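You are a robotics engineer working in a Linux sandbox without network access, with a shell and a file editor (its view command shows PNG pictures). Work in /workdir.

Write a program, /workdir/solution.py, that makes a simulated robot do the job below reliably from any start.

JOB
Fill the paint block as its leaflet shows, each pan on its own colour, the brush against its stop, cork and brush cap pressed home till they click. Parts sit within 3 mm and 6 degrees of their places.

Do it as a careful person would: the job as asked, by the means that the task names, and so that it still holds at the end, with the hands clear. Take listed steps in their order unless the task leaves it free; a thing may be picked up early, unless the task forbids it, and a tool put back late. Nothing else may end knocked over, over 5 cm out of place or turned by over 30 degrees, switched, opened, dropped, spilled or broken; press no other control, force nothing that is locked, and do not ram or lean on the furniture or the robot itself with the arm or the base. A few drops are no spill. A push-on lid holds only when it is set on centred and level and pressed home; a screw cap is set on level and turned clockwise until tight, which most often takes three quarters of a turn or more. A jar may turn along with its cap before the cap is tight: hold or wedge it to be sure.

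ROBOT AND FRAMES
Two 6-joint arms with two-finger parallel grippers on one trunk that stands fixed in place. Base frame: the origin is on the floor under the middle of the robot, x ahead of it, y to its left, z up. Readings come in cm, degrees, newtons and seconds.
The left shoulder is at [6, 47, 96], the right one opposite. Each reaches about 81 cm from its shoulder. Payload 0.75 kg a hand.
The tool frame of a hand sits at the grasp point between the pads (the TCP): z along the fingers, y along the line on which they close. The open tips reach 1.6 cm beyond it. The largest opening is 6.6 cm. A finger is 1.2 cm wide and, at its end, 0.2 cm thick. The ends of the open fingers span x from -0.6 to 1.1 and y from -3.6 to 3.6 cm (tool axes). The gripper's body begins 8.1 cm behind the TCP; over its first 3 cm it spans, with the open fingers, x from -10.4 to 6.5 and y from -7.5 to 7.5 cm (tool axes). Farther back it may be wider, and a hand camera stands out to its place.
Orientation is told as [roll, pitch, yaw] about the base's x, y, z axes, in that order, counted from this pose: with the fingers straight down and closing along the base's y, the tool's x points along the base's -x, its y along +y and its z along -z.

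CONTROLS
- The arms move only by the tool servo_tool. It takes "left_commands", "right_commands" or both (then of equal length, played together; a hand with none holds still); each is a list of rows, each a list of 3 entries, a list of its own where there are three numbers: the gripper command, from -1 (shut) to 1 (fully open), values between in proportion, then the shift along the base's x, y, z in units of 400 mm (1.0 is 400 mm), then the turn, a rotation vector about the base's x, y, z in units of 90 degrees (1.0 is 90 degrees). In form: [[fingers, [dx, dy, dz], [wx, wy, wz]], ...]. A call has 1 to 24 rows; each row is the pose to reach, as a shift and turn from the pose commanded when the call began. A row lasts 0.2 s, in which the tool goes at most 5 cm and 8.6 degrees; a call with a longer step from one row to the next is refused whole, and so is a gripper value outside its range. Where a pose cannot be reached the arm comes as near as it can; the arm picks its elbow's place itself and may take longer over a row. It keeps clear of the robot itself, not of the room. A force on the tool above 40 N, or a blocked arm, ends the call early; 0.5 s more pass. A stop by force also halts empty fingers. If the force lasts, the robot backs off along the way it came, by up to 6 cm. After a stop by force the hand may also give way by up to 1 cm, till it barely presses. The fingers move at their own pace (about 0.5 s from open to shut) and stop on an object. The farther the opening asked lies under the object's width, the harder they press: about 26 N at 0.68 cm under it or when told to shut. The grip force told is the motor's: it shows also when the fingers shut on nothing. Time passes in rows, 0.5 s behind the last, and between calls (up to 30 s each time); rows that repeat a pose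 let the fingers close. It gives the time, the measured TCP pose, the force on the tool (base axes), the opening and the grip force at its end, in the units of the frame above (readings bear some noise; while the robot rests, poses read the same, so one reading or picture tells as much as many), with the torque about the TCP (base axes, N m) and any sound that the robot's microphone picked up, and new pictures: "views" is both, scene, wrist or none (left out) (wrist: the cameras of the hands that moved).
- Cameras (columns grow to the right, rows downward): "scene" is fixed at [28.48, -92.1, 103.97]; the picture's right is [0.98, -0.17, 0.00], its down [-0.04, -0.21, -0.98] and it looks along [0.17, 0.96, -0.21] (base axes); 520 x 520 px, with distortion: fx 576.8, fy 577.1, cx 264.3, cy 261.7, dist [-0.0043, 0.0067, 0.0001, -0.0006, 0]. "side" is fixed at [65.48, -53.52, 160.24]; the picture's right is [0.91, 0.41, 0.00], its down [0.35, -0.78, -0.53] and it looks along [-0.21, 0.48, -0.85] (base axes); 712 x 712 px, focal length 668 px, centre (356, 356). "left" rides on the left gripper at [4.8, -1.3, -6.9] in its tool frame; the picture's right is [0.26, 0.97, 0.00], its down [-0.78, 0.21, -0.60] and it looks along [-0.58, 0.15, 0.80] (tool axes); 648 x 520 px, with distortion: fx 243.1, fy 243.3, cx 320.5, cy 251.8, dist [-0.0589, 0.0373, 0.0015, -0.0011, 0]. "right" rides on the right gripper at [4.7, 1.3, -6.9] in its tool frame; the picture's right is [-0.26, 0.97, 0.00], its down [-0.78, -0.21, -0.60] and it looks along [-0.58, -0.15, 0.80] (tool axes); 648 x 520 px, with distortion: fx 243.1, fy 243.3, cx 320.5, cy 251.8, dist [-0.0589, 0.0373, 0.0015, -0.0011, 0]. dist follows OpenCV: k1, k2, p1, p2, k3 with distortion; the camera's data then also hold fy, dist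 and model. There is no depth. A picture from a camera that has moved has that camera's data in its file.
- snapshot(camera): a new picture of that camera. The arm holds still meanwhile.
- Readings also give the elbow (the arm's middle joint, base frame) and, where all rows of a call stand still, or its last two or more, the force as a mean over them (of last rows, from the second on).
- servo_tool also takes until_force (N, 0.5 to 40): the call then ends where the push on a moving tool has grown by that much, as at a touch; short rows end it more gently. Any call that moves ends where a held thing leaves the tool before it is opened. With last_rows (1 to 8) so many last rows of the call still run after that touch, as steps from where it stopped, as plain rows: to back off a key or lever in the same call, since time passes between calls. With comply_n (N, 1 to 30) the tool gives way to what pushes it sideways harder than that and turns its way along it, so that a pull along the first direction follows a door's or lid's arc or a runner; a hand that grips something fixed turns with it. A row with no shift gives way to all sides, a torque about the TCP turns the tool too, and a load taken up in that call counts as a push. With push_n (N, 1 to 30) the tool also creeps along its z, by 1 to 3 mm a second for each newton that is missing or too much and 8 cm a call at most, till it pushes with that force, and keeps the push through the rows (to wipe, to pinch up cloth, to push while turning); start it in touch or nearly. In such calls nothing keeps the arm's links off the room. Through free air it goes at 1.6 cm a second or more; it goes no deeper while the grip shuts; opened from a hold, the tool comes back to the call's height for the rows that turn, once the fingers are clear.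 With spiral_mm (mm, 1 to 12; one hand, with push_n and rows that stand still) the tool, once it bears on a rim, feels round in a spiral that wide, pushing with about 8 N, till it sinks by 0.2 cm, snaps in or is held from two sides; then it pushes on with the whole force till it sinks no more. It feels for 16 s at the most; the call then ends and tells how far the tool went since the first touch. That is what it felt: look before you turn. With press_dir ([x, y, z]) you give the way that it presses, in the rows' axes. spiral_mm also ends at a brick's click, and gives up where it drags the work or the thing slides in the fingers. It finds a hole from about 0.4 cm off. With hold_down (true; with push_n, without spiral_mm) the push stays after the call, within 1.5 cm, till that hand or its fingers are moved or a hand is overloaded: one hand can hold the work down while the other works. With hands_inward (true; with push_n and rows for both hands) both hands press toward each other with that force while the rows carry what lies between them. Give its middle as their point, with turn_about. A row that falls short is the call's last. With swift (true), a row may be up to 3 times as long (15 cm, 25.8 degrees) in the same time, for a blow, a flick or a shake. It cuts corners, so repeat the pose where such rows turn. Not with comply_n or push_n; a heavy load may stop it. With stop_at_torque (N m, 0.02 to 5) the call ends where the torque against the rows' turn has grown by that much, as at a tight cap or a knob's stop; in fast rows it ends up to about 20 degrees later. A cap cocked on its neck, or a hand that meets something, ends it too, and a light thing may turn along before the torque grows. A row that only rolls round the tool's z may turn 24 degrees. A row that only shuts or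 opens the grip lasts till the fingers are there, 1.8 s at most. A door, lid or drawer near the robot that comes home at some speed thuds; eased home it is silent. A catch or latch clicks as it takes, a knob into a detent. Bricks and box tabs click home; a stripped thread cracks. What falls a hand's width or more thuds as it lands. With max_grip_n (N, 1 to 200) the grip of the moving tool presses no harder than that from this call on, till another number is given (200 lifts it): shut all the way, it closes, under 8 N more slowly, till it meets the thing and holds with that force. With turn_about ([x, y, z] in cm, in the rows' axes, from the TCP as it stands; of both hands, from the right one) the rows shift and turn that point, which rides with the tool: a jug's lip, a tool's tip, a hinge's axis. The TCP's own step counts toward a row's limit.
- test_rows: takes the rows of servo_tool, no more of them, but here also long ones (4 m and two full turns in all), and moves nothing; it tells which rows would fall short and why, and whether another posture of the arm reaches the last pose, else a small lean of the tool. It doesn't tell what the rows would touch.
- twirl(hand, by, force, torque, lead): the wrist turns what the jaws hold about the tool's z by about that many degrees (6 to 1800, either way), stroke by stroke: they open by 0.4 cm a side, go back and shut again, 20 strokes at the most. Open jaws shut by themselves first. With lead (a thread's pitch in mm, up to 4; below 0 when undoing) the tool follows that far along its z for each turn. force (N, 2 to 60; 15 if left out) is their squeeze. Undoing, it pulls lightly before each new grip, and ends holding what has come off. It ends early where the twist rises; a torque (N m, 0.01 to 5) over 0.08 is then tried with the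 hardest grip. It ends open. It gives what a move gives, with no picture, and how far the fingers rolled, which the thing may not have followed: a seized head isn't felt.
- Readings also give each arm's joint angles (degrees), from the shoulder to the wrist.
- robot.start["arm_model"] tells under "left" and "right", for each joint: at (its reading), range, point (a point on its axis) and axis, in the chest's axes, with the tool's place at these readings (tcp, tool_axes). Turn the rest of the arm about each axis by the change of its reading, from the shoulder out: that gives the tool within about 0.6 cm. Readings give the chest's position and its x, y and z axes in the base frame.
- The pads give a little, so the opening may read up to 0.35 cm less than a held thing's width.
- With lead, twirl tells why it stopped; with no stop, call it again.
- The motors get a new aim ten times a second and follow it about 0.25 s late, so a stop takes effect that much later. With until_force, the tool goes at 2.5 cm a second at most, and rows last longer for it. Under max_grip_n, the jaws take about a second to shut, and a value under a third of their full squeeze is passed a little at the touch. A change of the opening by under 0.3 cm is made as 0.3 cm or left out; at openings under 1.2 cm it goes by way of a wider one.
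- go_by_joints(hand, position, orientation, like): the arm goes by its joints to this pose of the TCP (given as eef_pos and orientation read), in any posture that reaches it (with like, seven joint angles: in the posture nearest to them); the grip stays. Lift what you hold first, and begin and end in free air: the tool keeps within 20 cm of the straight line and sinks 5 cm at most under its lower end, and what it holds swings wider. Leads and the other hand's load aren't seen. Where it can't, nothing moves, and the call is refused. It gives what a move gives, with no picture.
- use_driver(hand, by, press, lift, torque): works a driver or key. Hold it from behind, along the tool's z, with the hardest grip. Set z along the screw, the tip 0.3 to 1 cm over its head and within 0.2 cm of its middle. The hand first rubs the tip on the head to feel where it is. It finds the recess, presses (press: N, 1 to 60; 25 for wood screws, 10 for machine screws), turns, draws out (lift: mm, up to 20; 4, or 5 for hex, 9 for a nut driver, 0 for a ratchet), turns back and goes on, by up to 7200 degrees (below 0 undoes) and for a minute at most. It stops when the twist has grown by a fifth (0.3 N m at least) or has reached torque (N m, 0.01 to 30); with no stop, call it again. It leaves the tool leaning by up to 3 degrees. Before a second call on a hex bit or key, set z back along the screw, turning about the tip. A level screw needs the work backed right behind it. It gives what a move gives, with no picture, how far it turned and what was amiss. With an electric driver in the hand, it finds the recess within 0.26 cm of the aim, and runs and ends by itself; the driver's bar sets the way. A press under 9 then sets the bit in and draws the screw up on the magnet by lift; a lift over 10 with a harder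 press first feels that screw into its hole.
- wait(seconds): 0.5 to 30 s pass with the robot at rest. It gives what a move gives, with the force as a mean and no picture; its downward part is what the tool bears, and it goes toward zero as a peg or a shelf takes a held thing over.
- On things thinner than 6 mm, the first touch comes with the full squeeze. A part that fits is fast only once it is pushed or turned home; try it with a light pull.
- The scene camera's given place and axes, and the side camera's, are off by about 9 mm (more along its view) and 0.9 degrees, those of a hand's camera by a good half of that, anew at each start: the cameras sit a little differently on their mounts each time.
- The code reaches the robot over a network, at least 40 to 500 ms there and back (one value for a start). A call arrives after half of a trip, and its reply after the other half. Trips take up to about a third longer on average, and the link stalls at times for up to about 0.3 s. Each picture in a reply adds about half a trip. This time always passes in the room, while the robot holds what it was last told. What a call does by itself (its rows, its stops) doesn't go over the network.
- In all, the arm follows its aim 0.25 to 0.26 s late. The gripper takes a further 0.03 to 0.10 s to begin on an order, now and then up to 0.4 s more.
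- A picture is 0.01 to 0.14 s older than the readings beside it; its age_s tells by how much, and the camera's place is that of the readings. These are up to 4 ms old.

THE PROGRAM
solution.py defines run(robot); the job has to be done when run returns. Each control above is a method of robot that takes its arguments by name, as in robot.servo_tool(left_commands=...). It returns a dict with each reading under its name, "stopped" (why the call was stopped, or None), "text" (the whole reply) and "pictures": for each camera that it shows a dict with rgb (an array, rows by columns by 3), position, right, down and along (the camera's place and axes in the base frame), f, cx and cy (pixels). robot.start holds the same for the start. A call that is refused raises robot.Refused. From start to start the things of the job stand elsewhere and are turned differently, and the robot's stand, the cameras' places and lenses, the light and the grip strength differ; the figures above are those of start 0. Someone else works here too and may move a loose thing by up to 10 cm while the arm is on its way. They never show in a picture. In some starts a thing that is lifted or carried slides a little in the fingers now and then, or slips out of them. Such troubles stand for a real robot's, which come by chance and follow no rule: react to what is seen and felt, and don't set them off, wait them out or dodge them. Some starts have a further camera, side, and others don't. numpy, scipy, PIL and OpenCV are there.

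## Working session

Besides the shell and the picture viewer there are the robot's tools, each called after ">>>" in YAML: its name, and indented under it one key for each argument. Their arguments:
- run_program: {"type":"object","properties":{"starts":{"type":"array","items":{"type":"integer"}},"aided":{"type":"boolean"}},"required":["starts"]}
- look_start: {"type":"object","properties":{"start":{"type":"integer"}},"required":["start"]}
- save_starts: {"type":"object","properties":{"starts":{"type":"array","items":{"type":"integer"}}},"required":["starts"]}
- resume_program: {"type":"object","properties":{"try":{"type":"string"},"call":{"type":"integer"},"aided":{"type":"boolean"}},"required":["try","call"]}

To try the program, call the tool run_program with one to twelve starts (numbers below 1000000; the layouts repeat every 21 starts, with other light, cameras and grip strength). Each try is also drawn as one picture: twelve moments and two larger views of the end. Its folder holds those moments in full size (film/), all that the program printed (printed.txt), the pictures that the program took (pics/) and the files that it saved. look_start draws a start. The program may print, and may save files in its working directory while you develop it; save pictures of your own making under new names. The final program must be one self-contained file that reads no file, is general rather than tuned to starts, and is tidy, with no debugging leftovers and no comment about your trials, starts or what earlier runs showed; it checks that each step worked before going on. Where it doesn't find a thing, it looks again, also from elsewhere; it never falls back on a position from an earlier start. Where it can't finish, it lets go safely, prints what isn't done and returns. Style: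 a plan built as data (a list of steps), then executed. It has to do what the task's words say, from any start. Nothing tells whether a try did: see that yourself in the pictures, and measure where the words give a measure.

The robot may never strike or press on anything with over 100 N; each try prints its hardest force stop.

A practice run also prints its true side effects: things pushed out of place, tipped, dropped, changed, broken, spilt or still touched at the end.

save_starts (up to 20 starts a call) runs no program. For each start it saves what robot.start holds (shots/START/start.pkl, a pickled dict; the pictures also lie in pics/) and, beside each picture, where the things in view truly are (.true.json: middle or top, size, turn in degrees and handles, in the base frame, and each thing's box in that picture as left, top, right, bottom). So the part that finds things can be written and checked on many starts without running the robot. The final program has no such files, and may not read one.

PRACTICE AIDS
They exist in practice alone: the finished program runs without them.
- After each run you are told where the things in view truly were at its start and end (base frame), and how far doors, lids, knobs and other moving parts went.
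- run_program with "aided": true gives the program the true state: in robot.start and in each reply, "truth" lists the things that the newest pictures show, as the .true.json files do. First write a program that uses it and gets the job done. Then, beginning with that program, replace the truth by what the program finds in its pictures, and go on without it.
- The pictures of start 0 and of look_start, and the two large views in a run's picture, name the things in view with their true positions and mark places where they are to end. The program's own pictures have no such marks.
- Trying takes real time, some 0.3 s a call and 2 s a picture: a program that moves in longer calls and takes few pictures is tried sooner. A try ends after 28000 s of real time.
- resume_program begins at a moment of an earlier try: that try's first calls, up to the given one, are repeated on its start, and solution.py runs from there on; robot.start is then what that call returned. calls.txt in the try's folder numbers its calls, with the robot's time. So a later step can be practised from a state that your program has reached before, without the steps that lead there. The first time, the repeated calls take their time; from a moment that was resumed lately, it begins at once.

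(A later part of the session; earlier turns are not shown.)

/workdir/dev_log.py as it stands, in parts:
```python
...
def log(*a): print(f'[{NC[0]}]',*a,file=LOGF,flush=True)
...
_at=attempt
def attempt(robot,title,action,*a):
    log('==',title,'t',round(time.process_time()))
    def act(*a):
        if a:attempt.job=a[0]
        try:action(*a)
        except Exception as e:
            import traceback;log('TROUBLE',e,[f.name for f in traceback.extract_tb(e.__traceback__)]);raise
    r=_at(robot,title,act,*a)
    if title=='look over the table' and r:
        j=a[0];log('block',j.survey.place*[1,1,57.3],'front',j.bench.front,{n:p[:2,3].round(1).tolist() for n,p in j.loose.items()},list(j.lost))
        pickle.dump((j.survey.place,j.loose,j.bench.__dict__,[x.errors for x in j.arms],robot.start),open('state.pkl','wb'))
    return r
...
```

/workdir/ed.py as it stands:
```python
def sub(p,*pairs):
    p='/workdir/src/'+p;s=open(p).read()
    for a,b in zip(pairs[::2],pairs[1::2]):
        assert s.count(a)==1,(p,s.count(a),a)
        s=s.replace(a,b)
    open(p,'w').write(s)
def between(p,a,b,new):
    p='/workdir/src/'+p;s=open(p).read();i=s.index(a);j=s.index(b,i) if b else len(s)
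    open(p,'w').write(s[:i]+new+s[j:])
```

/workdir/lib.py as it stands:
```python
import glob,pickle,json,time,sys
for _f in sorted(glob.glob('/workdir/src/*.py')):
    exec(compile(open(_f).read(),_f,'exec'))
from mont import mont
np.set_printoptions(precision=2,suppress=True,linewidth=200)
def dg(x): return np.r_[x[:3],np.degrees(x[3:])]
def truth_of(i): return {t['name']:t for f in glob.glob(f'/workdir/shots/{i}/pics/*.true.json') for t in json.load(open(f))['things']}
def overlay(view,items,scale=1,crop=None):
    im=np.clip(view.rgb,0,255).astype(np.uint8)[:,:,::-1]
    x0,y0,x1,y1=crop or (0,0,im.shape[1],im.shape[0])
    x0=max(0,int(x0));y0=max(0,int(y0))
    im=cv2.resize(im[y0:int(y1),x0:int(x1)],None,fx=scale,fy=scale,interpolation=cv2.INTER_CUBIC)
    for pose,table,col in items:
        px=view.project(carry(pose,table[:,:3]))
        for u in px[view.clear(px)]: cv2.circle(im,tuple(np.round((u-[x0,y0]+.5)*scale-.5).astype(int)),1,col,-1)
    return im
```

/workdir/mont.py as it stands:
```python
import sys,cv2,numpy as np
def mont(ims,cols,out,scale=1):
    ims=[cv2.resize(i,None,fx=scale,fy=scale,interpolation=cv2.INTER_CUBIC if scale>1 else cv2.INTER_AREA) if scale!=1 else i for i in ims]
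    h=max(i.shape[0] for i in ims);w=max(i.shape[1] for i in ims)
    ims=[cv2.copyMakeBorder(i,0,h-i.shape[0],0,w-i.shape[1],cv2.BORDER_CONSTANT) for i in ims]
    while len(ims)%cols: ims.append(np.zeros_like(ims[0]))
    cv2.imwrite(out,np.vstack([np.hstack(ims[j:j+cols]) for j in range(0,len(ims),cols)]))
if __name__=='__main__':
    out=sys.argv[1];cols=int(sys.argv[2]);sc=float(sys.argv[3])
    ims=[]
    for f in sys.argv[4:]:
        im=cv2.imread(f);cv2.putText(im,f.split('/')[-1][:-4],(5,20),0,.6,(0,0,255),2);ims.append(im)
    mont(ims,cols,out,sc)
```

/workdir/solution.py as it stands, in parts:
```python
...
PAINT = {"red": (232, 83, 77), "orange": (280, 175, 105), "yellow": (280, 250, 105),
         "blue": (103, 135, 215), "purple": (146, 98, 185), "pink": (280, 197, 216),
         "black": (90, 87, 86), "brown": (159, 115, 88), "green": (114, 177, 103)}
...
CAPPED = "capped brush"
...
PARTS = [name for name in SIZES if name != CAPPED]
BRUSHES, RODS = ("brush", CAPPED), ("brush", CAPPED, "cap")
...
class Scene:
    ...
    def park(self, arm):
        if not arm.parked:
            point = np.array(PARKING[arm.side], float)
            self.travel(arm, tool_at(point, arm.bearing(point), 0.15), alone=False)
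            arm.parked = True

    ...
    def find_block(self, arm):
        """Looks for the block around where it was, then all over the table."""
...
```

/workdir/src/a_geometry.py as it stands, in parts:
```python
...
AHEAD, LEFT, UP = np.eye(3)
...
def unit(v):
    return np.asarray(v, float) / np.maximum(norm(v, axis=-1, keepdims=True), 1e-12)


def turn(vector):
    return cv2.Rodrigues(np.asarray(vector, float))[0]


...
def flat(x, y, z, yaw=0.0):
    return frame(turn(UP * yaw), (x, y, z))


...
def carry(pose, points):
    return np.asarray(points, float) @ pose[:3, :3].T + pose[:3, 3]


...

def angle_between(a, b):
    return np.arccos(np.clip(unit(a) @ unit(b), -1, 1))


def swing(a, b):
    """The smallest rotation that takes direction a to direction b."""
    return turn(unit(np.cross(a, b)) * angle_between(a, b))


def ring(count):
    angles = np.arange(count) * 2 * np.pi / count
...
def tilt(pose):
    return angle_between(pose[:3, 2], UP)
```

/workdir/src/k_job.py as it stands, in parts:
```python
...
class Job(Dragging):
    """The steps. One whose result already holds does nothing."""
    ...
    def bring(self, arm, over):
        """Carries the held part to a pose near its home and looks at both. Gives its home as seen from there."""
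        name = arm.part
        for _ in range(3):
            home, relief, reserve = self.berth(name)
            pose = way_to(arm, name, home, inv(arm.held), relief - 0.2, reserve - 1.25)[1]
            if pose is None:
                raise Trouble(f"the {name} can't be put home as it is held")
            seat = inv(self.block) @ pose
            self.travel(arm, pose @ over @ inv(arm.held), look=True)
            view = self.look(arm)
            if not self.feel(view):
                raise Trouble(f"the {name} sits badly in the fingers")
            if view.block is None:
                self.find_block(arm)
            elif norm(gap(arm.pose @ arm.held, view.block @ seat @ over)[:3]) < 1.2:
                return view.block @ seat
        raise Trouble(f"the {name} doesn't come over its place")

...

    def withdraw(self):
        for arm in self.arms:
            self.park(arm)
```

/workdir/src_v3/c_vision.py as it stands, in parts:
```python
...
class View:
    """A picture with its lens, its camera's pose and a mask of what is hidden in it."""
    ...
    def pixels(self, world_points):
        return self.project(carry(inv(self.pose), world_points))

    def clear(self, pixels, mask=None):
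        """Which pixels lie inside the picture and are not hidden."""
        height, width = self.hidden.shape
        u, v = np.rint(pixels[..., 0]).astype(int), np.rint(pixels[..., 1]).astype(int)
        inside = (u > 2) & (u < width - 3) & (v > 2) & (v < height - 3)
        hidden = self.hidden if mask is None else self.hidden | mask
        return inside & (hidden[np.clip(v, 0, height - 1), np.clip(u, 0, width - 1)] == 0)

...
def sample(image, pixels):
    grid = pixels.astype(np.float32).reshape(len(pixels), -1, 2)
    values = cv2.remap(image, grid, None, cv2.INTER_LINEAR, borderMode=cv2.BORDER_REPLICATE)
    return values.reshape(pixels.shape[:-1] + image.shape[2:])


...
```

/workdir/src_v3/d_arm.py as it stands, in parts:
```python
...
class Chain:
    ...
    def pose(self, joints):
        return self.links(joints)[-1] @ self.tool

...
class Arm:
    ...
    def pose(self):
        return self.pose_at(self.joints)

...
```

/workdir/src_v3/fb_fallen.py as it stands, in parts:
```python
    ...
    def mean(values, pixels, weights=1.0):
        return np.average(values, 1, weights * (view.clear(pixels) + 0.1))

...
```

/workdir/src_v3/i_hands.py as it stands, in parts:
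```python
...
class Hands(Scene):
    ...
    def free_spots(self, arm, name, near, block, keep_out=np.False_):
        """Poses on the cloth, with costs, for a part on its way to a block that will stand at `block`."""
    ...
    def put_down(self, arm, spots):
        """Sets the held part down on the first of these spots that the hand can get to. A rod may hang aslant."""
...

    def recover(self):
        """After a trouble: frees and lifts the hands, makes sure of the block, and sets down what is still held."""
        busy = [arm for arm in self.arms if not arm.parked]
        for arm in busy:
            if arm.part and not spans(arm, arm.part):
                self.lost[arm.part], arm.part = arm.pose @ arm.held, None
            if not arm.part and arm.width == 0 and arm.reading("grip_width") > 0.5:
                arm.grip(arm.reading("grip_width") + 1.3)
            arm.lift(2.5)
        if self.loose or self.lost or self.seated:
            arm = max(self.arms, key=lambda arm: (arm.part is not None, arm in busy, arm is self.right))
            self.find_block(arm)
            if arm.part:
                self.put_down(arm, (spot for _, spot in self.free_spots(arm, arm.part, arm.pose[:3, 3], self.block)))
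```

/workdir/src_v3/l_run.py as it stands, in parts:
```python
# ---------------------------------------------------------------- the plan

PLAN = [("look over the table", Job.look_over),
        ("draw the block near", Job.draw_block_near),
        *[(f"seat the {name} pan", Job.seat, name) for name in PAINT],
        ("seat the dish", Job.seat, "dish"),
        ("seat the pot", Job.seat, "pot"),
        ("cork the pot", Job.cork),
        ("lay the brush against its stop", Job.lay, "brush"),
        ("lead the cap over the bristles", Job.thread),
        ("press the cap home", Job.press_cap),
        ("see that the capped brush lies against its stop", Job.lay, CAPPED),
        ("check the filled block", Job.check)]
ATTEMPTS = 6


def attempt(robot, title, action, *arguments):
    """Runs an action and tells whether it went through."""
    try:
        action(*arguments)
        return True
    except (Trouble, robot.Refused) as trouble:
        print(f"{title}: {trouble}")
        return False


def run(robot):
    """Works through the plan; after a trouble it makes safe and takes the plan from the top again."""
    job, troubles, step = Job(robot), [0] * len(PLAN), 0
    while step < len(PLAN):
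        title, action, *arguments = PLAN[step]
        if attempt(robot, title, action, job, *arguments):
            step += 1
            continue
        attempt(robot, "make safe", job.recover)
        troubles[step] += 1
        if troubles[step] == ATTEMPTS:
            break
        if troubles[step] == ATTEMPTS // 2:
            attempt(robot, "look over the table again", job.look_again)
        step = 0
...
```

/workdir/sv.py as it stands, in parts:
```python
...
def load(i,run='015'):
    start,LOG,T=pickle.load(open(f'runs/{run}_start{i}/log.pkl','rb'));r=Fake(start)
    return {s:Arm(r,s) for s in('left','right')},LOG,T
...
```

```bash
cd /workdir && grep -n "angle_between" src/*.py && python - <<'E'
from ed import *
sub('a_geometry.py','''def angle_between(a, b):
    return np.arccos(np.clip(unit(a) @ unit(b), -1, 1))


def swing(a, b):
    """The smallest rotation that takes direction a to direction b."""
    return turn(unit(np.cross(a, b)) * angle_between(a, b))


''','','''    return angle_between(pose[:3, 2], UP)''','''    return np.arccos(np.clip(pose[2, 2], -1, 1))''')
E
python - <<'E'
from lib import *
ims=[]
for i in range(21):
    T=truth_of(i);b=T['paint block']
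    if i==0:print(b)
    best=None
    for j in (i,i+21):
        try:st=pickle.load(open(f'shots/{j}/start.pkl','rb'))
        except Exception:continue
        b=truth_of(j)['paint block']
        P=flat(b['middle'][0],b['middle'][1],75.6,np.radians(b['turn'] if 'turn' in b else b['turn_deg']))
        for cam in ('side','right','left'):
            if cam not in st['pictures']:continue
            v=View(st['pictures'][cam])
            x,y=np.meshgrid(np.arange(-12,12,.1),np.arange(10,-10,-.1))
            px=v.pixels(carry(P,np.stack([x,y,0*x],-1)))
            sc=v.clear(px).mean()+(cam=='side')*.1
            if best is None or sc>best[0]:best=(sc,sample(v.rgb,px))
    ims.append(np.clip(best[1],0,255).astype(np.uint8)[:,:,::-1].copy())
mont(ims,7,'a.png')
E
```

```text
src/a_geometry.py:74:def angle_between(a, b):
src/a_geometry.py:80:    return turn(unit(np.cross(a, b)) * angle_between(a, b))
src/a_geometry.py:100:    return angle_between(pose[:3, 2], UP)
{'name': 'paint block', 'centre': [55.0, -7.1, 75.3], 'size': [20.0, 16.4, 2.6], 'yaw': -98.0, 'tilt': 0, 'foot_top_z': [74.0, 76.6], 'box': [128, 159, 253, 278]}Traceback (most recent call last):
  File "<stdin>", line 11, in <module>
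KeyError: 'middle'
```

```bash
cd /workdir && python - <<'E'
from lib import *
ims=[]
for i in range(21):
    best=None
    for j in (i,i+21):
        try:st=pickle.load(open(f'shots/{j}/start.pkl','rb'))
        except Exception:continue
        b=truth_of(j)['paint block']
        P=flat(b['centre'][0],b['centre'][1],75.6,np.radians(b['yaw']))
        for cam in ('side','right','left'):
            if cam not in st['pictures']:continue
            v=View(st['pictures'][cam])
            x,y=np.meshgrid(np.arange(-12,12,.1),np.arange(10,-10,-.1))
            px=v.pixels(carry(P,np.stack([x,y,0*x],-1)))
            sc=v.clear(px).mean()+(cam=='side')*.1
            if best is None or sc>best[0]:best=(sc,sample(v.rgb,px))
    ims.append(np.clip(best[1],0,255).astype(np.uint8)[:,:,::-1].copy())
mont(ims,7,'a.png')
E
```

```text
(no output)
```

View /workdir/a.png

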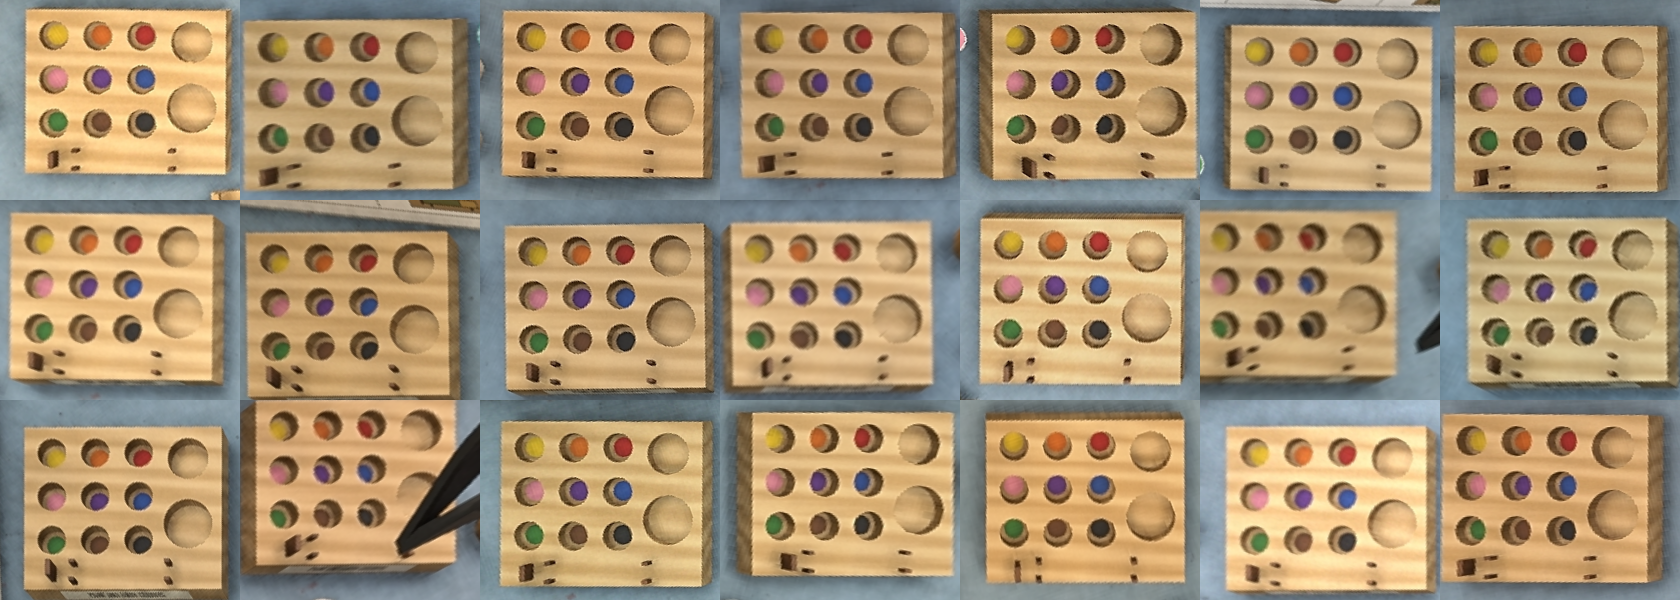

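```bash
cd /workdir && python - <<'E'
from ed import *
sub('i_hands.py','''            self.find_block(arm)
            if arm.part:
                self.put_down(arm, (spot for _, spot in self.free_spots(arm, arm.part, arm.pose[:3, 3], self.block)))''',
'''            self.find_block(arm)
            self.empty(arm)''','''    def recover(self):
''','''    def empty(self, arm):
        """Sets down what the hand holds, on a free spot near it."""
        if arm.part:
            self.put_down(arm, (spot for _, spot in self.free_spots(arm, arm.part, arm.pose[:3, 3], self.block)))

    def recover(self):
''')
sub('k_job.py','''    def withdraw(self):
        for arm in self.arms:
            self.park(arm)''','''    def withdraw(self):
        """Leaves the hands empty and clear of the table."""
        for arm in self.arms:
            self.empty(arm)
        for arm in self.arms:
            self.park(arm)

    def undone(self):
        """The names of the parts that are not home."""
        home = self.seated | set(RODS if self.capped and CAPPED in self.seated else ())
        return [name for name in PARTS if name not in home]''')
open('src/l_run.py','w').write('''# ---------------------------------------------------------------- the plan

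PLAN = [("look over the table", Job.look_over),
        ("draw the block near", Job.draw_block_near),
        *[(f"seat the {name} pan", Job.seat, name) for name in PAINT],
        ("seat the dish", Job.seat, "dish"),
        ("seat the pot", Job.seat, "pot"),
        ("cork the pot", Job.cork),
        ("lay the brush against its stop", Job.lay, "brush"),
        ("lead the cap over the bristles", Job.thread),
        ("press the cap home", Job.press_cap),
        ("see that the capped brush lies against its stop", Job.lay, CAPPED),
        ("check the filled block", Job.check)]
ATTEMPTS = 6


def attempt(title, action, *arguments):
    """Runs an action and tells whether it went through; whatever stopped it is printed."""
    try:
        action(*arguments)
        return True
    except Exception as trouble:
        print(f"{title}: {trouble}")
        return False


def run(robot):
    """Works through the plan; after a trouble it makes safe and takes the plan from the top again."""
    job, troubles, step = Job(robot), [0] * len(PLAN), 0
    while step < len(PLAN):
        title, action, *arguments = PLAN[step]
        if attempt(title, action, job, *arguments):
            step += 1
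            continue
        attempt("make safe", job.recover)
        troubles[step] += 1
        if troubles[step] == ATTEMPTS:
            break
        if troubles[step] == ATTEMPTS // 2:
            attempt("look over the table again", job.look_again)
        step = 0
    attempt("withdraw", job.withdraw)
    if step < len(PLAN):
        print(f"not done: {PLAN[step][0]}; not in place: {', '.join(job.undone()) or 'nothing'}")
    else:
        print("the paint block is filled")
''')
s=open('dev_log.py').read()
s=s.replace("def attempt(robot,title,action,*a):","def attempt(title,action,*a):").replace("r=_at(robot,title,act,*a)","r=_at(title,act,*a)").replace("for x in j.arms],robot.start)","for x in j.arms],j.left.robot.start)")
s=s.replace("log('TROUBLE',e,[f.name for f in traceback.extract_tb(e.__traceback__)]);raise","log('TROUBLE',e,[f.name for f in traceback.extract_tb(e.__traceback__)]);isinstance(e,Trouble) or (log(traceback.format_exc()),print('BUG',repr(e)));raise")
open('dev_log.py','w').write(s)
E
python build.py dev_log.py && python -c "
exec(open('/workdir/solution.py').read().split('# development wrapper')[0]);print(len(PLAN))"
```

```text
19
```

>>> run_program:
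  starts: [106,107,108,109,110,111,112,113,114,115,116,117]

```text
start 106: the program ran to its end; ended at 671 s after 260 calls; force stops 0; side effects: none; picture: runs/029_start106/film.png
truly, at the start (base frame, cm): paint block middle [56.9, 0.4, 75.3], turned -91.0 degrees; yellow paint pan middle [55.4, 24.9, 74.8], turned 116.0 degrees; orange paint pan middle [58.1, 34.0, 74.8], turned -97.0 degrees; red paint pan middle [49.6, 23.9, 74.8], turned 52.0 degrees; pink paint pan middle [60.8, 17.4, 74.8], turned -88.0 degrees; purple paint pan middle [41.8, 34.5, 74.8], turned 74.0 degrees; blue paint pan middle [67.2, 28.4, 74.8], turned -102.0 degrees; green paint pan middle [39.3, 9.0, 74.8], turned -91.0 degrees; brown paint pan middle [43.4, 15.4, 74.8], turned 12.0 degrees; black paint pan middle [46.9, 32.5, 74.8], turned -91.0 degrees; teal water pot middle [63.7, -16.7, 76.1], turned 148.0 degrees; white mixing dish middle [68.2, -27.1, 74.9], turned -29.0 degrees; pocket brush middle [42.3, -16.7, 75.2], turned -14.0 degrees; cork stopper middle [43.3, -28.5, 75.1], turned 99.0 degrees; brass brush cap middle [51.5, -15.1, 74.6], turned 65.0 degrees; brush rest middle [42.7, -15.3, 74.6], turned -104.0 degrees
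truly, at the end (base frame, cm): paint block middle [45.3, 3.1, 75.3], turned -91.0 degrees; yellow paint pan middle [50.9, 10.3, 75.7], turned 90.0 degrees; orange paint pan middle [50.9, 5.9, 75.7], turned -126.0 degrees; red paint pan middle [50.8, 1.4, 75.7], turned 33.0 degrees; pink paint pan middle [46.5, 10.3, 75.7], turned -103.0 degrees; purple paint pan middle [46.5, 5.9, 75.7], turned 48.0 degrees; blue paint pan middle [46.4, 1.5, 75.7], turned -134.0 degrees; green paint pan middle [42.3, 10.3, 75.7], turned 170.0 degrees; brown paint pan middle [42.1, 6.0, 75.7], turned 43.0 degrees; black paint pan middle [42.0, 1.6, 75.7], turned -113.0 degrees; teal water pot middle [50.2, -3.6, 77.0], turned 165.0 degrees; white mixing dish middle [43.6, -3.4, 75.8], turned 8.0 degrees; pocket brush middle [38.6, 3.5, 76.2], turned -1.0 degrees; cork stopper middle [50.2, -3.6, 79.3], turned 119.0 degrees; brass brush cap middle [38.5, -1.4, 76.2], turned 179.0 degrees; iris leaf quill middle [28.2, 54.3, 75.2], turned 0.0 degrees
seat the green pan: the green doesn't sit in its well
the paint block is filled

start 107: the program ran to its end; ended at 593 s after 229 calls; force stops 0; side effects: none; picture: runs/029_start107/film.png
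truly, at the start (base frame, cm): paint block middle [54.9, 2.8, 75.3], turned -97.0 degrees; yellow paint pan middle [64.8, 24.2, 74.8], turned -123.0 degrees; orange paint pan middle [58.7, 31.1, 74.8], turned -81.0 degrees; red paint pan middle [59.4, 16.9, 74.8], turned -11.0 degrees; pink paint pan middle [64.6, 17.5, 74.8], turned -90.0 degrees; purple paint pan middle [40.1, 30.2, 74.8], turned -93.0 degrees; blue paint pan middle [53.2, 27.2, 74.8], turned -100.0 degrees; green paint pan middle [52.2, 17.9, 74.8], turned -171.0 degrees; brown paint pan middle [39.8, 14.4, 74.8], turned -54.0 degrees; black paint pan middle [40.6, 21.2, 74.8], turned 78.0 degrees; teal water pot middle [41.2, 4.5, 76.1], turned -1.0 degrees; white mixing dish middle [54.1, -17.2, 74.9], turned -109.0 degrees; pocket brush middle [45.2, -17.3, 75.2], turned 28.0 degrees; cork stopper middle [60.9, -28.6, 75.1], turned 19.0 degrees; brass brush cap middle [43.7, -28.1, 74.6], turned -133.0 degrees; brush rest middle [44.6, -16.0, 74.6], turned -62.0 degrees
truly, at the end (base frame, cm): paint block middle [45.9, 0.8, 75.3], turned -97.0 degrees; yellow paint pan middle [52.3, 7.3, 75.7], turned -143.0 degrees; orange paint pan middle [51.8, 3.0, 75.7], turned -109.0 degrees; red paint pan middle [51.2, -1.5, 75.7], turned -29.0 degrees; pink paint pan middle [48.0, 7.9, 75.7], turned -106.0 degrees; purple paint pan middle [47.5, 3.5, 75.7], turned -113.0 degrees; blue paint pan middle [46.9, -0.8, 75.7], turned -127.0 degrees; green paint pan middle [43.6, 8.4, 75.7], turned 176.0 degrees; brown paint pan middle [43.0, 4.1, 75.7], turned -59.0 degrees; black paint pan middle [42.5, -0.4, 75.7], turned 59.0 degrees; teal water pot middle [50.0, -6.4, 77.0], turned -13.0 degrees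; white mixing dish middle [43.4, -5.5, 75.8], turned -93.0 degrees; pocket brush middle [39.2, 1.9, 76.2], turned -8.0 degrees; cork stopper middle [50.0, -6.4, 79.3], turned 43.0 degrees; brass brush cap middle [38.6, -2.8, 76.2], turned 172.0 degrees; iris leaf quill middle [28.2, 54.3, 75.2], turned 0.0 degrees
the paint block is filled

start 108: the program ran to its end; ended at 603 s after 234 calls; force stops 0; side effects: none; picture: runs/029_start108/film.png
truly, at the start (base frame, cm): paint block middle [58.6, 0.6, 75.3], turned -89.0 degrees; yellow paint pan middle [59.8, 15.7, 74.8], turned -81.0 degrees; orange paint pan middle [70.7, 32.8, 74.8], turned 2.0 degrees; red paint pan middle [46.3, 17.6, 74.8], turned -179.0 degrees; pink paint pan middle [64.5, 24.1, 74.8], turned -60.0 degrees; purple paint pan middle [51.2, 26.4, 74.8], turned -25.0 degrees; blue paint pan middle [45.9, 27.1, 74.8], turned -108.0 degrees; green paint pan middle [44.9, 11.4, 74.8], turned -71.0 degrees; brown paint pan middle [41.1, 22.2, 74.8], turned 85.0 degrees; black paint pan middle [51.2, 35.9, 74.8], turned 8.0 degrees; teal water pot middle [43.3, 4.9, 76.1], turned 142.0 degrees; white mixing dish middle [47.4, -30.8, 74.9], turned 108.0 degrees; pocket brush middle [42.0, -18.1, 75.2], turned 12.0 degrees; cork stopper middle [61.5, -31.4, 75.1], turned 61.0 degrees; brass brush cap middle [57.1, -16.9, 74.6], turned -35.0 degrees; brush rest middle [41.7, -16.7, 74.6], turned -78.0 degrees
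truly, at the end (base frame, cm): paint block middle [45.4, 4.8, 75.3], turned -90.0 degrees; yellow paint pan middle [51.0, 12.0, 75.7], turned -86.0 degrees; orange paint pan middle [51.1, 7.6, 75.7], turned -8.0 degrees; red paint pan middle [51.1, 3.3, 75.7], turned -179.0 degrees; pink paint pan middle [46.6, 12.0, 75.7], turned -71.0 degrees; purple paint pan middle [46.6, 7.7, 75.7], turned -45.0 degrees; blue paint pan middle [46.7, 3.3, 75.7], turned -129.0 degrees; green paint pan middle [42.2, 12.0, 75.7], turned -75.0 degrees; brown paint pan middle [42.2, 7.6, 75.7], turned 72.0 degrees; black paint pan middle [42.2, 3.2, 75.7], turned 40.0 degrees; teal water pot middle [50.4, -1.8, 77.0], turned 127.0 degrees; white mixing dish middle [43.9, -1.8, 75.8], turned 146.0 degrees; pocket brush middle [38.7, 5.0, 76.2], turned 0.0 degrees; cork stopper middle [50.4, -1.8, 79.3], turned 90.0 degrees; brass brush cap middle [38.7, 0.2, 76.2], turned 180.0 degrees; flax quill middle [32.2, 54.3, 75.2], turned 180.0 degrees
the paint block is filled

start 109: the program ran to its end; ended at 602 s after 218 calls; force stops 0; side effects: none; picture: runs/029_start109/film.png
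truly, at the start (base frame, cm): paint block middle [58.5, 3.7, 75.3], turned -87.0 degrees; yellow paint pan middle [63.5, 23.6, 74.8], turned 157.0 degrees; orange paint pan middle [62.1, 31.2, 74.8], turned -144.0 degrees; red paint pan middle [43.9, 15.6, 74.8], turned -120.0 degrees; pink paint pan middle [63.4, 18.0, 74.8], turned -171.0 degrees; purple paint pan middle [46.8, 21.5, 74.8], turned -95.0 degrees; blue paint pan middle [57.8, 24.5, 74.8], turned -110.0 degrees; green paint pan middle [52.1, 20.0, 74.8], turned -77.0 degrees; brown paint pan middle [44.7, 34.6, 74.8], turned -112.0 degrees; black paint pan middle [44.9, 26.9, 74.8], turned -88.0 degrees; teal water pot middle [59.5, -13.2, 76.1], turned -162.0 degrees; white mixing dish middle [43.0, 0.8, 74.9], turned 124.0 degrees; pocket brush middle [49.3, -14.6, 75.2], turned 25.0 degrees; cork stopper middle [63.9, -23.6, 75.1], turned -171.0 degrees; brass brush cap middle [40.6, -27.3, 74.6], turned 156.0 degrees; brush rest middle [48.7, -13.3, 74.6], turned -65.0 degrees
truly, at the end (base frame, cm): paint block middle [45.9, 2.6, 75.3], turned -86.0 degrees; yellow paint pan middle [51.1, 10.1, 75.7], turned 140.0 degrees; orange paint pan middle [51.4, 5.7, 75.7], turned -171.0 degrees; red paint pan middle [51.7, 1.3, 75.7], turned -125.0 degrees; pink paint pan middle [46.7, 9.9, 75.7], turned 173.0 degrees; purple paint pan middle [47.0, 5.4, 75.7], turned -108.0 degrees; blue paint pan middle [47.3, 1.0, 75.7], turned -135.0 degrees; green paint pan middle [42.3, 9.6, 75.7], turned -82.0 degrees; brown paint pan middle [42.6, 5.1, 75.7], turned -142.0 degrees; black paint pan middle [42.9, 0.7, 75.7], turned -103.0 degrees; teal water pot middle [51.4, -3.7, 77.0], turned -149.0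 degrees; white mixing dish middle [44.8, -4.0, 75.8], turned 119.0 degrees; pocket brush middle [39.2, 2.5, 76.2], turned 3.0 degrees; cork stopper middle [51.4, -3.7, 79.3], turned -149.0 degrees; brass brush cap middle [39.5, -2.4, 76.2], turned -177.0 degrees; iris leaf quill middle [28.2, 54.4, 75.2], turned 0.0 degrees
the paint block is filled

start 110: the program ran to its end; ended at 727 s after 244 calls; force stops 0; side effects: none; picture: runs/029_start110/film.png
truly, at the start (base frame, cm): paint block middle [59.5, -2.5, 75.3], turned -89.0 degrees; yellow paint pan middle [59.3, 22.0, 74.8], turned -91.0 degrees; orange paint pan middle [72.3, 27.2, 74.8], turned -58.0 degrees; red paint pan middle [41.8, -1.6, 74.8], turned -8.0 degrees; pink paint pan middle [61.0, 13.3, 74.8], turned -91.0 degrees; purple paint pan middle [40.5, 23.2, 74.8], turned 104.0 degrees; blue paint pan middle [53.2, 19.8, 74.8], turned -150.0 degrees; green paint pan middle [53.6, 11.5, 74.8], turned -94.0 degrees; brown paint pan middle [43.1, 8.4, 74.8], turned -126.0 degrees; black paint pan middle [49.1, 29.0, 74.8], turned 35.0 degrees; teal water pot middle [41.5, -9.4, 76.1], turned -144.0 degrees; white mixing dish middle [54.6, -39.8, 74.9], turned -52.0 degrees; pocket brush middle [56.4, -27.8, 75.2], turned -2.0 degrees; cork stopper middle [71.5, -29.3, 75.1], turned -162.0 degrees; brass brush cap middle [44.5, -32.2, 74.6], turned -47.0 degrees; pine needle quill middle [35.8, 49.4, 75.2], turned 0.0 degrees
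truly, at the end (base frame, cm): paint block middle [45.9, -1.2, 75.3], turned -89.0 degrees; yellow paint pan middle [51.5, 6.1, 75.7], turned -108.0 degrees; orange paint pan middle [51.5, 1.7, 75.7], turned -87.0 degrees; red paint pan middle [51.5, -2.8, 75.7], turned -17.0 degrees; pink paint pan middle [47.1, 6.0, 75.7], turned -106.0 degrees; purple paint pan middle [47.1, 1.6, 75.7], turned 90.0 degrees; blue paint pan middle [47.1, -2.8, 75.7], turned -172.0 degrees; green paint pan middle [42.6, 6.0, 75.7], turned -66.0 degrees; brown paint pan middle [42.6, 1.6, 75.7], turned -122.0 degrees; black paint pan middle [42.7, -2.9, 75.7], turned 4.0 degrees; teal water pot middle [50.9, -7.8, 77.0], turned -150.0 degrees; white mixing dish middle [44.4, -7.8, 75.8], turned -5.0 degrees; pocket brush middle [39.2, -1.0, 76.2], turned 0.0 degrees; cork stopper middle [50.9, -7.8, 79.3], turned -135.0 degrees; brass brush cap middle [39.2, -5.8, 76.2], turned -180.0 degrees; flax quill middle [32.2, 49.4, 75.2], turned 180.0 degrees
the paint block is filled

start 111: the program ran to its end; ended at 621 s after 238 calls; force stops 0; side effects: none; picture: runs/029_start111/film.png
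truly, at the start (base frame, cm): paint block middle [57.5, -6.7, 75.3], turned -92.0 degrees; yellow paint pan middle [50.8, 16.2, 74.8], turned -64.0 degrees; orange paint pan middle [58.7, 23.4, 74.8], turned -120.0 degrees; red paint pan middle [45.3, 15.7, 74.8], turned -175.0 degrees; pink paint pan middle [60.4, 7.5, 74.8], turned -96.0 degrees; purple paint pan middle [45.7, 25.4, 74.8], turned -51.0 degrees; blue paint pan middle [63.7, 17.2, 74.8], turned -69.0 degrees; green paint pan middle [42.7, 5.8, 74.8], turned -99.0 degrees; brown paint pan middle [37.7, 16.4, 74.8], turned -75.0 degrees; black paint pan middle [53.0, 24.6, 74.8], turned -21.0 degrees; teal water pot middle [66.2, -36.7, 76.1], turned -1.0 degrees; white mixing dish middle [40.7, -10.6, 74.9], turned 5.0 degrees; pocket brush middle [41.0, -23.2, 75.2], turned 9.0 degrees; cork stopper middle [53.8, -24.4, 75.1], turned 29.0 degrees; brass brush cap middle [46.1, -33.2, 74.6], turned -140.0 degrees; brush rest middle [40.9, -21.7, 74.6], turned -81.0 degrees
truly, at the end (base frame, cm): paint block middle [46.1, 1.4, 75.3], turned -94.0 degrees; yellow paint pan middle [52.1, 8.3, 75.7], turned -69.0 degrees; orange paint pan middle [51.8, 3.9, 75.7], turned -140.0 degrees; red paint pan middle [51.5, -0.5, 75.7], turned -163.0 degrees; pink paint pan middle [47.7, 8.5, 75.7], turned -104.0 degrees; purple paint pan middle [47.4, 4.2, 75.7], turned -49.0 degrees; blue paint pan middle [47.1, -0.2, 75.7], turned -92.0 degrees; green paint pan middle [43.3, 8.8, 75.7], turned -96.0 degrees; brown paint pan middle [43.0, 4.4, 75.7], turned -79.0 degrees; black paint pan middle [42.7, 0.0, 75.7], turned -47.0 degrees; teal water pot middle [50.6, -5.5, 77.0], turned 33.0 degrees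; white mixing dish middle [44.0, -5.2, 75.8], turned 16.0 degrees; pocket brush middle [39.4, 2.1, 76.2], turned -4.0 degrees; cork stopper middle [50.6, -5.5, 79.3], turned 46.0 degrees; brass brush cap middle [39.0, -2.7, 76.2], turned -4.0 degrees; iris leaf quill middle [28.2, 44.3, 75.2], turned 0.0 degrees
the paint block is filled

start 112: the program ran to its end; ended at 667 s after 255 calls; force stops 0; side effects: none; picture: runs/029_start112/film.png
truly, at the start (base frame, cm): paint block middle [58.7, -8.3, 75.3], turned -88.0 degrees; yellow paint pan middle [54.1, 14.6, 74.8], turned 52.0 degrees; orange paint pan middle [64.6, 18.4, 74.8], turned -153.0 degrees; red paint pan middle [38.7, 7.5, 74.8], turned -99.0 degrees; pink paint pan middle [58.3, 7.7, 74.8], turned -97.0 degrees; purple paint pan middle [42.4, 25.3, 74.8], turned -36.0 degrees; blue paint pan middle [65.3, 12.3, 74.8], turned -145.0 degrees; green paint pan middle [49.3, 5.8, 74.8], turned 170.0 degrees; brown paint pan middle [41.3, 15.2, 74.8], turned 133.0 degrees; black paint pan middle [46.7, 17.2, 74.8], turned -108.0 degrees; teal water pot middle [45.3, -16.0, 76.1], turned -71.0 degrees; white mixing dish middle [42.2, -4.2, 74.9], turned 63.0 degrees; pocket brush middle [41.1, -26.3, 75.2], turned 16.0 degrees; cork stopper middle [53.8, -42.1, 75.1], turned 69.0 degrees; brass brush cap middle [52.4, -29.2, 74.6], turned -10.0 degrees; brush rest middle [40.7, -24.9, 74.6], turned -74.0 degrees
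truly, at the end (base frame, cm): paint block middle [45.8, 1.5, 75.3], turned -90.0 degrees; yellow paint pan middle [51.4, 8.7, 75.7], turned 65.0 degrees; orange paint pan middle [51.3, 4.2, 75.7], turned -171.0 degrees; red paint pan middle [51.3, -0.2, 75.7], turned -103.0 degrees; pink paint pan middle [47.0, 8.6, 75.7], turned -105.0 degrees; purple paint pan middle [47.0, 4.2, 75.7], turned -41.0 degrees; blue paint pan middle [46.9, -0.1, 75.7], turned -165.0 degrees; green paint pan middle [42.6, 8.7, 75.7], turned 165.0 degrees; brown paint pan middle [42.5, 4.2, 75.7], turned 124.0 degrees; black paint pan middle [42.5, -0.1, 75.7], turned -125.0 degrees; teal water pot middle [50.7, -5.2, 77.0], turned -66.0 degrees; white mixing dish middle [44.1, -5.1, 75.8], turned 70.0 degrees; pocket brush middle [39.1, 1.8, 76.2], turned -1.0 degrees; cork stopper middle [50.7, -5.2, 79.3], turned 106.0 degrees; brass brush cap middle [39.0, -3.0, 76.2], turned 179.0 degrees; iris leaf quill middle [28.2, 44.3, 75.2], turned 0.0 degrees
the paint block is filled

start 113: the program ran to its end; ended at 650 s after 257 calls; force stops 0; side effects: none; picture: runs/029_start113/film.png
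truly, at the start (base frame, cm): paint block middle [58.5, -10.2, 75.3], turned -84.0 degrees; yellow paint pan middle [48.1, 16.0, 74.8], turned -96.0 degrees; orange paint pan middle [65.9, 22.9, 74.8], turned 114.0 degrees; red paint pan middle [41.2, 6.1, 74.8], turned -13.0 degrees; pink paint pan middle [64.6, 5.5, 74.8], turned -111.0 degrees; purple paint pan middle [42.5, 24.6, 74.8], turned -145.0 degrees; blue paint pan middle [62.7, 16.0, 74.8], turned -95.0 degrees; green paint pan middle [54.9, 7.1, 74.8], turned 83.0 degrees; brown paint pan middle [40.6, 16.4, 74.8], turned -75.0 degrees; black paint pan middle [57.6, 22.4, 74.8], turned -109.0 degrees; teal water pot middle [57.6, -32.7, 76.1], turned -96.0 degrees; white mixing dish middle [41.5, -1.3, 74.9], turned 10.0 degrees; pocket brush middle [45.1, -16.2, 75.2], turned 6.0 degrees; cork stopper middle [64.8, -39.9, 75.1], turned -114.0 degrees; brass brush cap middle [44.5, -30.6, 74.6], turned 0.0 degrees; brush rest middle [45.0, -14.7, 74.6], turned -84.0 degrees
truly, at the end (base frame, cm): paint block middle [45.7, 2.9, 75.3], turned -85.0 degrees; yellow paint pan middle [50.6, 10.5, 75.7], turned -80.0 degrees; orange paint pan middle [51.1, 6.2, 75.7], turned 94.0 degrees; red paint pan middle [51.4, 1.8, 75.7], turned -9.0 degrees; pink paint pan middle [46.3, 10.2, 75.7], turned -108.0 degrees; purple paint pan middle [46.6, 5.8, 75.7], turned -159.0 degrees; blue paint pan middle [47.1, 1.3, 75.7], turned -115.0 degrees; green paint pan middle [41.9, 9.7, 75.7], turned 75.0 degrees; brown paint pan middle [42.3, 5.3, 75.7], turned -83.0 degrees; black paint pan middle [42.7, 1.0, 75.7], turned -125.0 degrees; teal water pot middle [51.3, -3.3, 77.0], turned -68.0 degrees;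 white mixing dish middle [44.8, -3.8, 75.8], turned 5.0 degrees; pocket brush middle [39.0, 2.5, 76.2], turned 5.0 degrees; cork stopper middle [51.3, -3.3, 79.3], turned -78.0 degrees; brass brush cap middle [39.5, -2.3, 76.2], turned -175.0 degrees; iris leaf quill middle [39.6, 44.3, 75.2], turned 0.0 degrees
the paint block is filled

start 114: the program ran to its end; ended at 615 s after 242 calls; force stops 0; side effects: none; picture: runs/029_start114/film.png
truly, at the start (base frame, cm): paint block middle [55.3, -6.7, 75.3], turned -84.0 degrees; yellow paint pan middle [45.7, 15.7, 74.8], turned -101.0 degrees; orange paint pan middle [63.1, 20.5, 74.8], turned -41.0 degrees; red paint pan middle [39.5, 7.5, 74.8], turned -23.0 degrees; pink paint pan middle [57.4, 9.5, 74.8], turned 32.0 degrees; purple paint pan middle [39.7, 24.7, 74.8], turned -23.0 degrees; blue paint pan middle [54.4, 17.1, 74.8], turned -139.0 degrees; green paint pan middle [51.4, 10.7, 74.8], turned -115.0 degrees; brown paint pan middle [44.8, 10.4, 74.8], turned 117.0 degrees; black paint pan middle [46.2, 25.8, 74.8], turned -114.0 degrees; teal water pot middle [46.3, -37.0, 76.1], turned 27.0 degrees; white mixing dish middle [40.9, -15.0, 74.9], turned -83.0 degrees; pocket brush middle [42.3, -25.3, 75.2], turned -28.0 degrees; cork stopper middle [57.3, -27.7, 75.1], turned 106.0 degrees; brass brush cap middle [63.7, -25.9, 74.6], turned -136.0 degrees; brush rest middle [43.1, -24.0, 74.6], turned -118.0 degrees
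truly, at the end (base frame, cm): paint block middle [45.7, -2.5, 75.3], turned -85.0 degrees; yellow paint pan middle [50.7, 5.1, 75.7], turned -106.0 degrees; orange paint pan middle [51.1, 0.8, 75.7], turned -61.0 degrees; red paint pan middle [51.4, -3.7, 75.7], turned -36.0 degrees; pink paint pan middle [46.3, 4.8, 75.7], turned 22.0 degrees; purple paint pan middle [46.7, 0.3, 75.7], turned -39.0 degrees; blue paint pan middle [47.1, -4.0, 75.7], turned -158.0 degrees; green paint pan middle [41.8, 4.4, 75.7], turned -117.0 degrees; brown paint pan middle [42.3, 0.0, 75.7], turned 128.0 degrees; black paint pan middle [42.7, -4.4, 75.7], turned -121.0 degrees; teal water pot middle [51.2, -8.7, 77.0], turned 53.0 degrees; white mixing dish middle [44.7, -9.3, 75.8], turned -88.0 degrees; pocket brush middle [39.1, -2.8, 76.2], turned -175.0 degrees; cork stopper middle [51.2, -8.7, 79.3], turned 156.0 degrees; brass brush cap middle [39.5, -7.6, 76.2], turned 5.0 degrees; iris leaf quill middle [28.2, 44.3, 75.2], turned 0.0 degrees
the paint block is filled

start 115: the program ran to its end; ended at 833 s after 280 calls; force stops 0; side effects: none; picture: runs/029_start115/film.png
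truly, at the start (base frame, cm): paint block middle [56.2, -17.0, 75.3], turned -90.0 degrees; yellow paint pan middle [49.1, 1.8, 74.8], turned -93.0 degrees; orange paint pan middle [62.2, 8.2, 74.8], turned -170.0 degrees; red paint pan middle [41.8, -16.4, 74.8], turned -170.0 degrees; pink paint pan middle [62.4, -1.4, 74.8], turned -123.0 degrees; purple paint pan middle [47.8, 15.6, 74.8], turned -140.0 degrees; blue paint pan middle [55.2, 1.7, 74.8], turned -166.0 degrees; green paint pan middle [42.7, -6.2, 74.8], turned 37.0 degrees; brown paint pan middle [44.1, 9.0, 74.8], turned -115.0 degrees; black paint pan middle [56.3, 12.9, 74.8], turned -102.0 degrees; teal water pot middle [52.8, -34.1, 76.1], turned 2.0 degrees; white mixing dish middle [54.3, -42.0, 74.9], turned -128.0 degrees; pocket brush middle [42.3, -26.1, 75.2], turned 17.0 degrees; cork stopper middle [62.8, -31.9, 75.1], turned -25.0 degrees; brass brush cap middle [51.9, -52.2, 74.6], turned 158.0 degrees; brush rest middle [41.9, -24.6, 74.6], turned -73.0 degrees
truly, at the end (base frame, cm): paint block middle [45.7, -2.9, 75.3], turned -92.0 degrees; yellow paint pan middle [51.6, 4.2, 75.7], turned -88.0 degrees; orange paint pan middle [51.4, -0.2, 75.7], turned 178.0 degrees; red paint pan middle [51.2, -4.7, 75.7], turned -177.0 degrees; pink paint pan middle [47.1, 4.3, 75.7], turned -21.0 degrees; purple paint pan middle [47.0, -0.2, 75.7], turned -152.0 degrees; blue paint pan middle [46.9, -4.5, 75.7], turned -166.0 degrees; green paint pan middle [42.7, 4.3, 75.7], turned 63.0 degrees; brown paint pan middle [42.7, 0.0, 75.7], turned -122.0 degrees; black paint pan middle [42.5, -4.3, 75.7], turned -123.0 degrees; teal water pot middle [50.5, -9.6, 77.0], turned 24.0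 degrees; white mixing dish middle [44.0, -9.4, 75.8], turned -80.0 degrees; pocket brush middle [39.0, -2.4, 76.2], turned -2.0 degrees; cork stopper middle [50.5, -9.6, 79.3], turned -1.0 degrees; brass brush cap middle [38.8, -7.2, 76.2], turned 178.0 degrees; iris leaf quill middle [28.2, 34.4, 75.2], turned 0.0 degrees
the paint block is filled

start 116: the program ran to its end; ended at 565 s after 224 calls; force stops 0; side effects: none; picture: runs/029_start116/film.png
truly, at the start (base frame, cm): paint block middle [51.1, -7.2, 75.3], turned 21.0 degrees; yellow paint pan middle [53.6, 16.4, 74.8], turned -119.0 degrees; orange paint pan middle [58.2, 26.7, 74.8], turned -150.0 degrees; red paint pan middle [39.5, 12.3, 74.8], turned 46.0 degrees; pink paint pan middle [59.9, 7.6, 74.8], turned 107.0 degrees; purple paint pan middle [40.2, 26.3, 74.8], turned 133.0 degrees; blue paint pan middle [65.0, 12.4, 74.8], turned 109.0 degrees; green paint pan middle [54.0, 10.1, 74.8], turned -67.0 degrees; brown paint pan middle [48.6, 9.8, 74.8], turned -80.0 degrees; black paint pan middle [41.2, 20.5, 74.8], turned 64.0 degrees; teal water pot middle [61.2, -24.3, 76.1], turned -149.0 degrees; white mixing dish middle [60.4, -40.5, 74.9], turned 69.0 degrees; pocket brush middle [44.4, -26.7, 75.2], turned 20.0 degrees; cork stopper middle [41.8, -43.1, 75.1], turned 150.0 degrees; brass brush cap middle [52.1, -34.3, 74.6], turned -51.0 degrees; brush rest middle [43.9, -25.2, 74.6], turned -70.0 degrees
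truly, at the end (base frame, cm): paint block middle [45.4, -4.3, 75.3], turned -81.0 degrees; yellow paint pan middle [49.7, 3.8, 75.7], turned -131.0 degrees; orange paint pan middle [50.5, -0.6, 75.7], turned -106.0 degrees; red paint pan middle [51.1, -4.9, 75.7], turned 28.0 degrees; pink paint pan middle [45.5, 3.1, 75.7], turned 95.0 degrees; purple paint pan middle [46.1, -1.2, 75.7], turned 163.0 degrees; blue paint pan middle [46.8, -5.6, 75.7], turned 86.0 degrees; green paint pan middle [41.1, 2.4, 75.7], turned -72.0 degrees; brown paint pan middle [41.8, -1.9, 75.7], turned -83.0 degrees; black paint pan middle [42.5, -6.3, 75.7], turned 63.0 degrees; teal water pot middle [51.2, -10.0, 77.0], turned -132.0 degrees; white mixing dish middle [44.7, -11.0, 75.8], turned 135.0 degrees; pocket brush middle [38.8, -5.0, 76.2], turned 8.0 degrees; cork stopper middle [51.2, -10.0, 79.3], turned -176.0 degrees; brass brush cap middle [39.5, -9.8, 76.2], turned -171.0 degrees; flax quill middle [32.2, 44.3, 75.2], turned 180.0 degrees
draw the block near: the block has moved
the paint block is filled

start 117: the program ran to its end; ended at 608 s after 230 calls; force stops 0; side effects: none; picture: runs/029_start117/film.png
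truly, at the start (base frame, cm): paint block middle [56.7, 0.1, 75.3], turned -90.0 degrees; yellow paint pan middle [50.6, 25.8, 74.8], turned -169.0 degrees; orange paint pan middle [57.3, 33.7, 74.8], turned -60.0 degrees; red paint pan middle [41.8, 8.6, 74.8], turned -165.0 degrees; pink paint pan middle [56.2, 17.5, 74.8], turned 133.0 degrees; purple paint pan middle [40.0, 30.4, 74.8], turned 152.0 degrees; blue paint pan middle [60.9, 23.0, 74.8], turned 152.0 degrees; green paint pan middle [47.6, 15.4, 74.8], turned 125.0 degrees; brown paint pan middle [42.7, 21.0, 74.8], turned -148.0 degrees; black paint pan middle [47.0, 32.3, 74.8], turned 158.0 degrees; teal water pot middle [48.1, -32.3, 76.1], turned -158.0 degrees; white mixing dish middle [39.0, -4.0, 74.9], turned 52.0 degrees; pocket brush middle [41.4, -19.8, 75.2], turned -21.0 degrees; cork stopper middle [59.9, -17.7, 75.1], turned 147.0 degrees; brass brush cap middle [50.4, -23.9, 74.6], turned -159.0 degrees; brush rest middle [42.0, -18.4, 74.6], turned -111.0 degrees
truly, at the end (base frame, cm): paint block middle [46.0, 1.9, 75.3], turned -90.0 degrees; yellow paint pan middle [51.6, 9.0, 75.7], turned 176.0 degrees; orange paint pan middle [51.6, 4.7, 75.7], turned -89.0 degrees; red paint pan middle [51.5, 0.3, 75.7], turned -144.0 degrees; pink paint pan middle [47.2, 9.1, 75.7], turned 121.0 degrees; purple paint pan middle [47.1, 4.6, 75.7], turned 132.0 degrees; blue paint pan middle [47.2, 0.3, 75.7], turned 126.0 degrees; green paint pan middle [42.8, 9.1, 75.7], turned 113.0 degrees; brown paint pan middle [42.8, 4.7, 75.7], turned -161.0 degrees; black paint pan middle [42.8, 0.4, 75.7], turned 126.0 degrees; teal water pot middle [50.9, -4.7, 77.0], turned -134.0 degrees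; white mixing dish middle [44.3, -4.7, 75.8], turned 67.0 degrees; pocket brush middle [39.2, 2.3, 76.2], turned -1.0 degrees; cork stopper middle [50.9, -4.7, 79.3], turned 162.0 degrees; brass brush cap middle [39.2, -2.5, 76.2], turned -1.0 degrees; flax quill middle [32.2, 54.3, 75.2], turned 180.0 degrees
the paint block is filled
```

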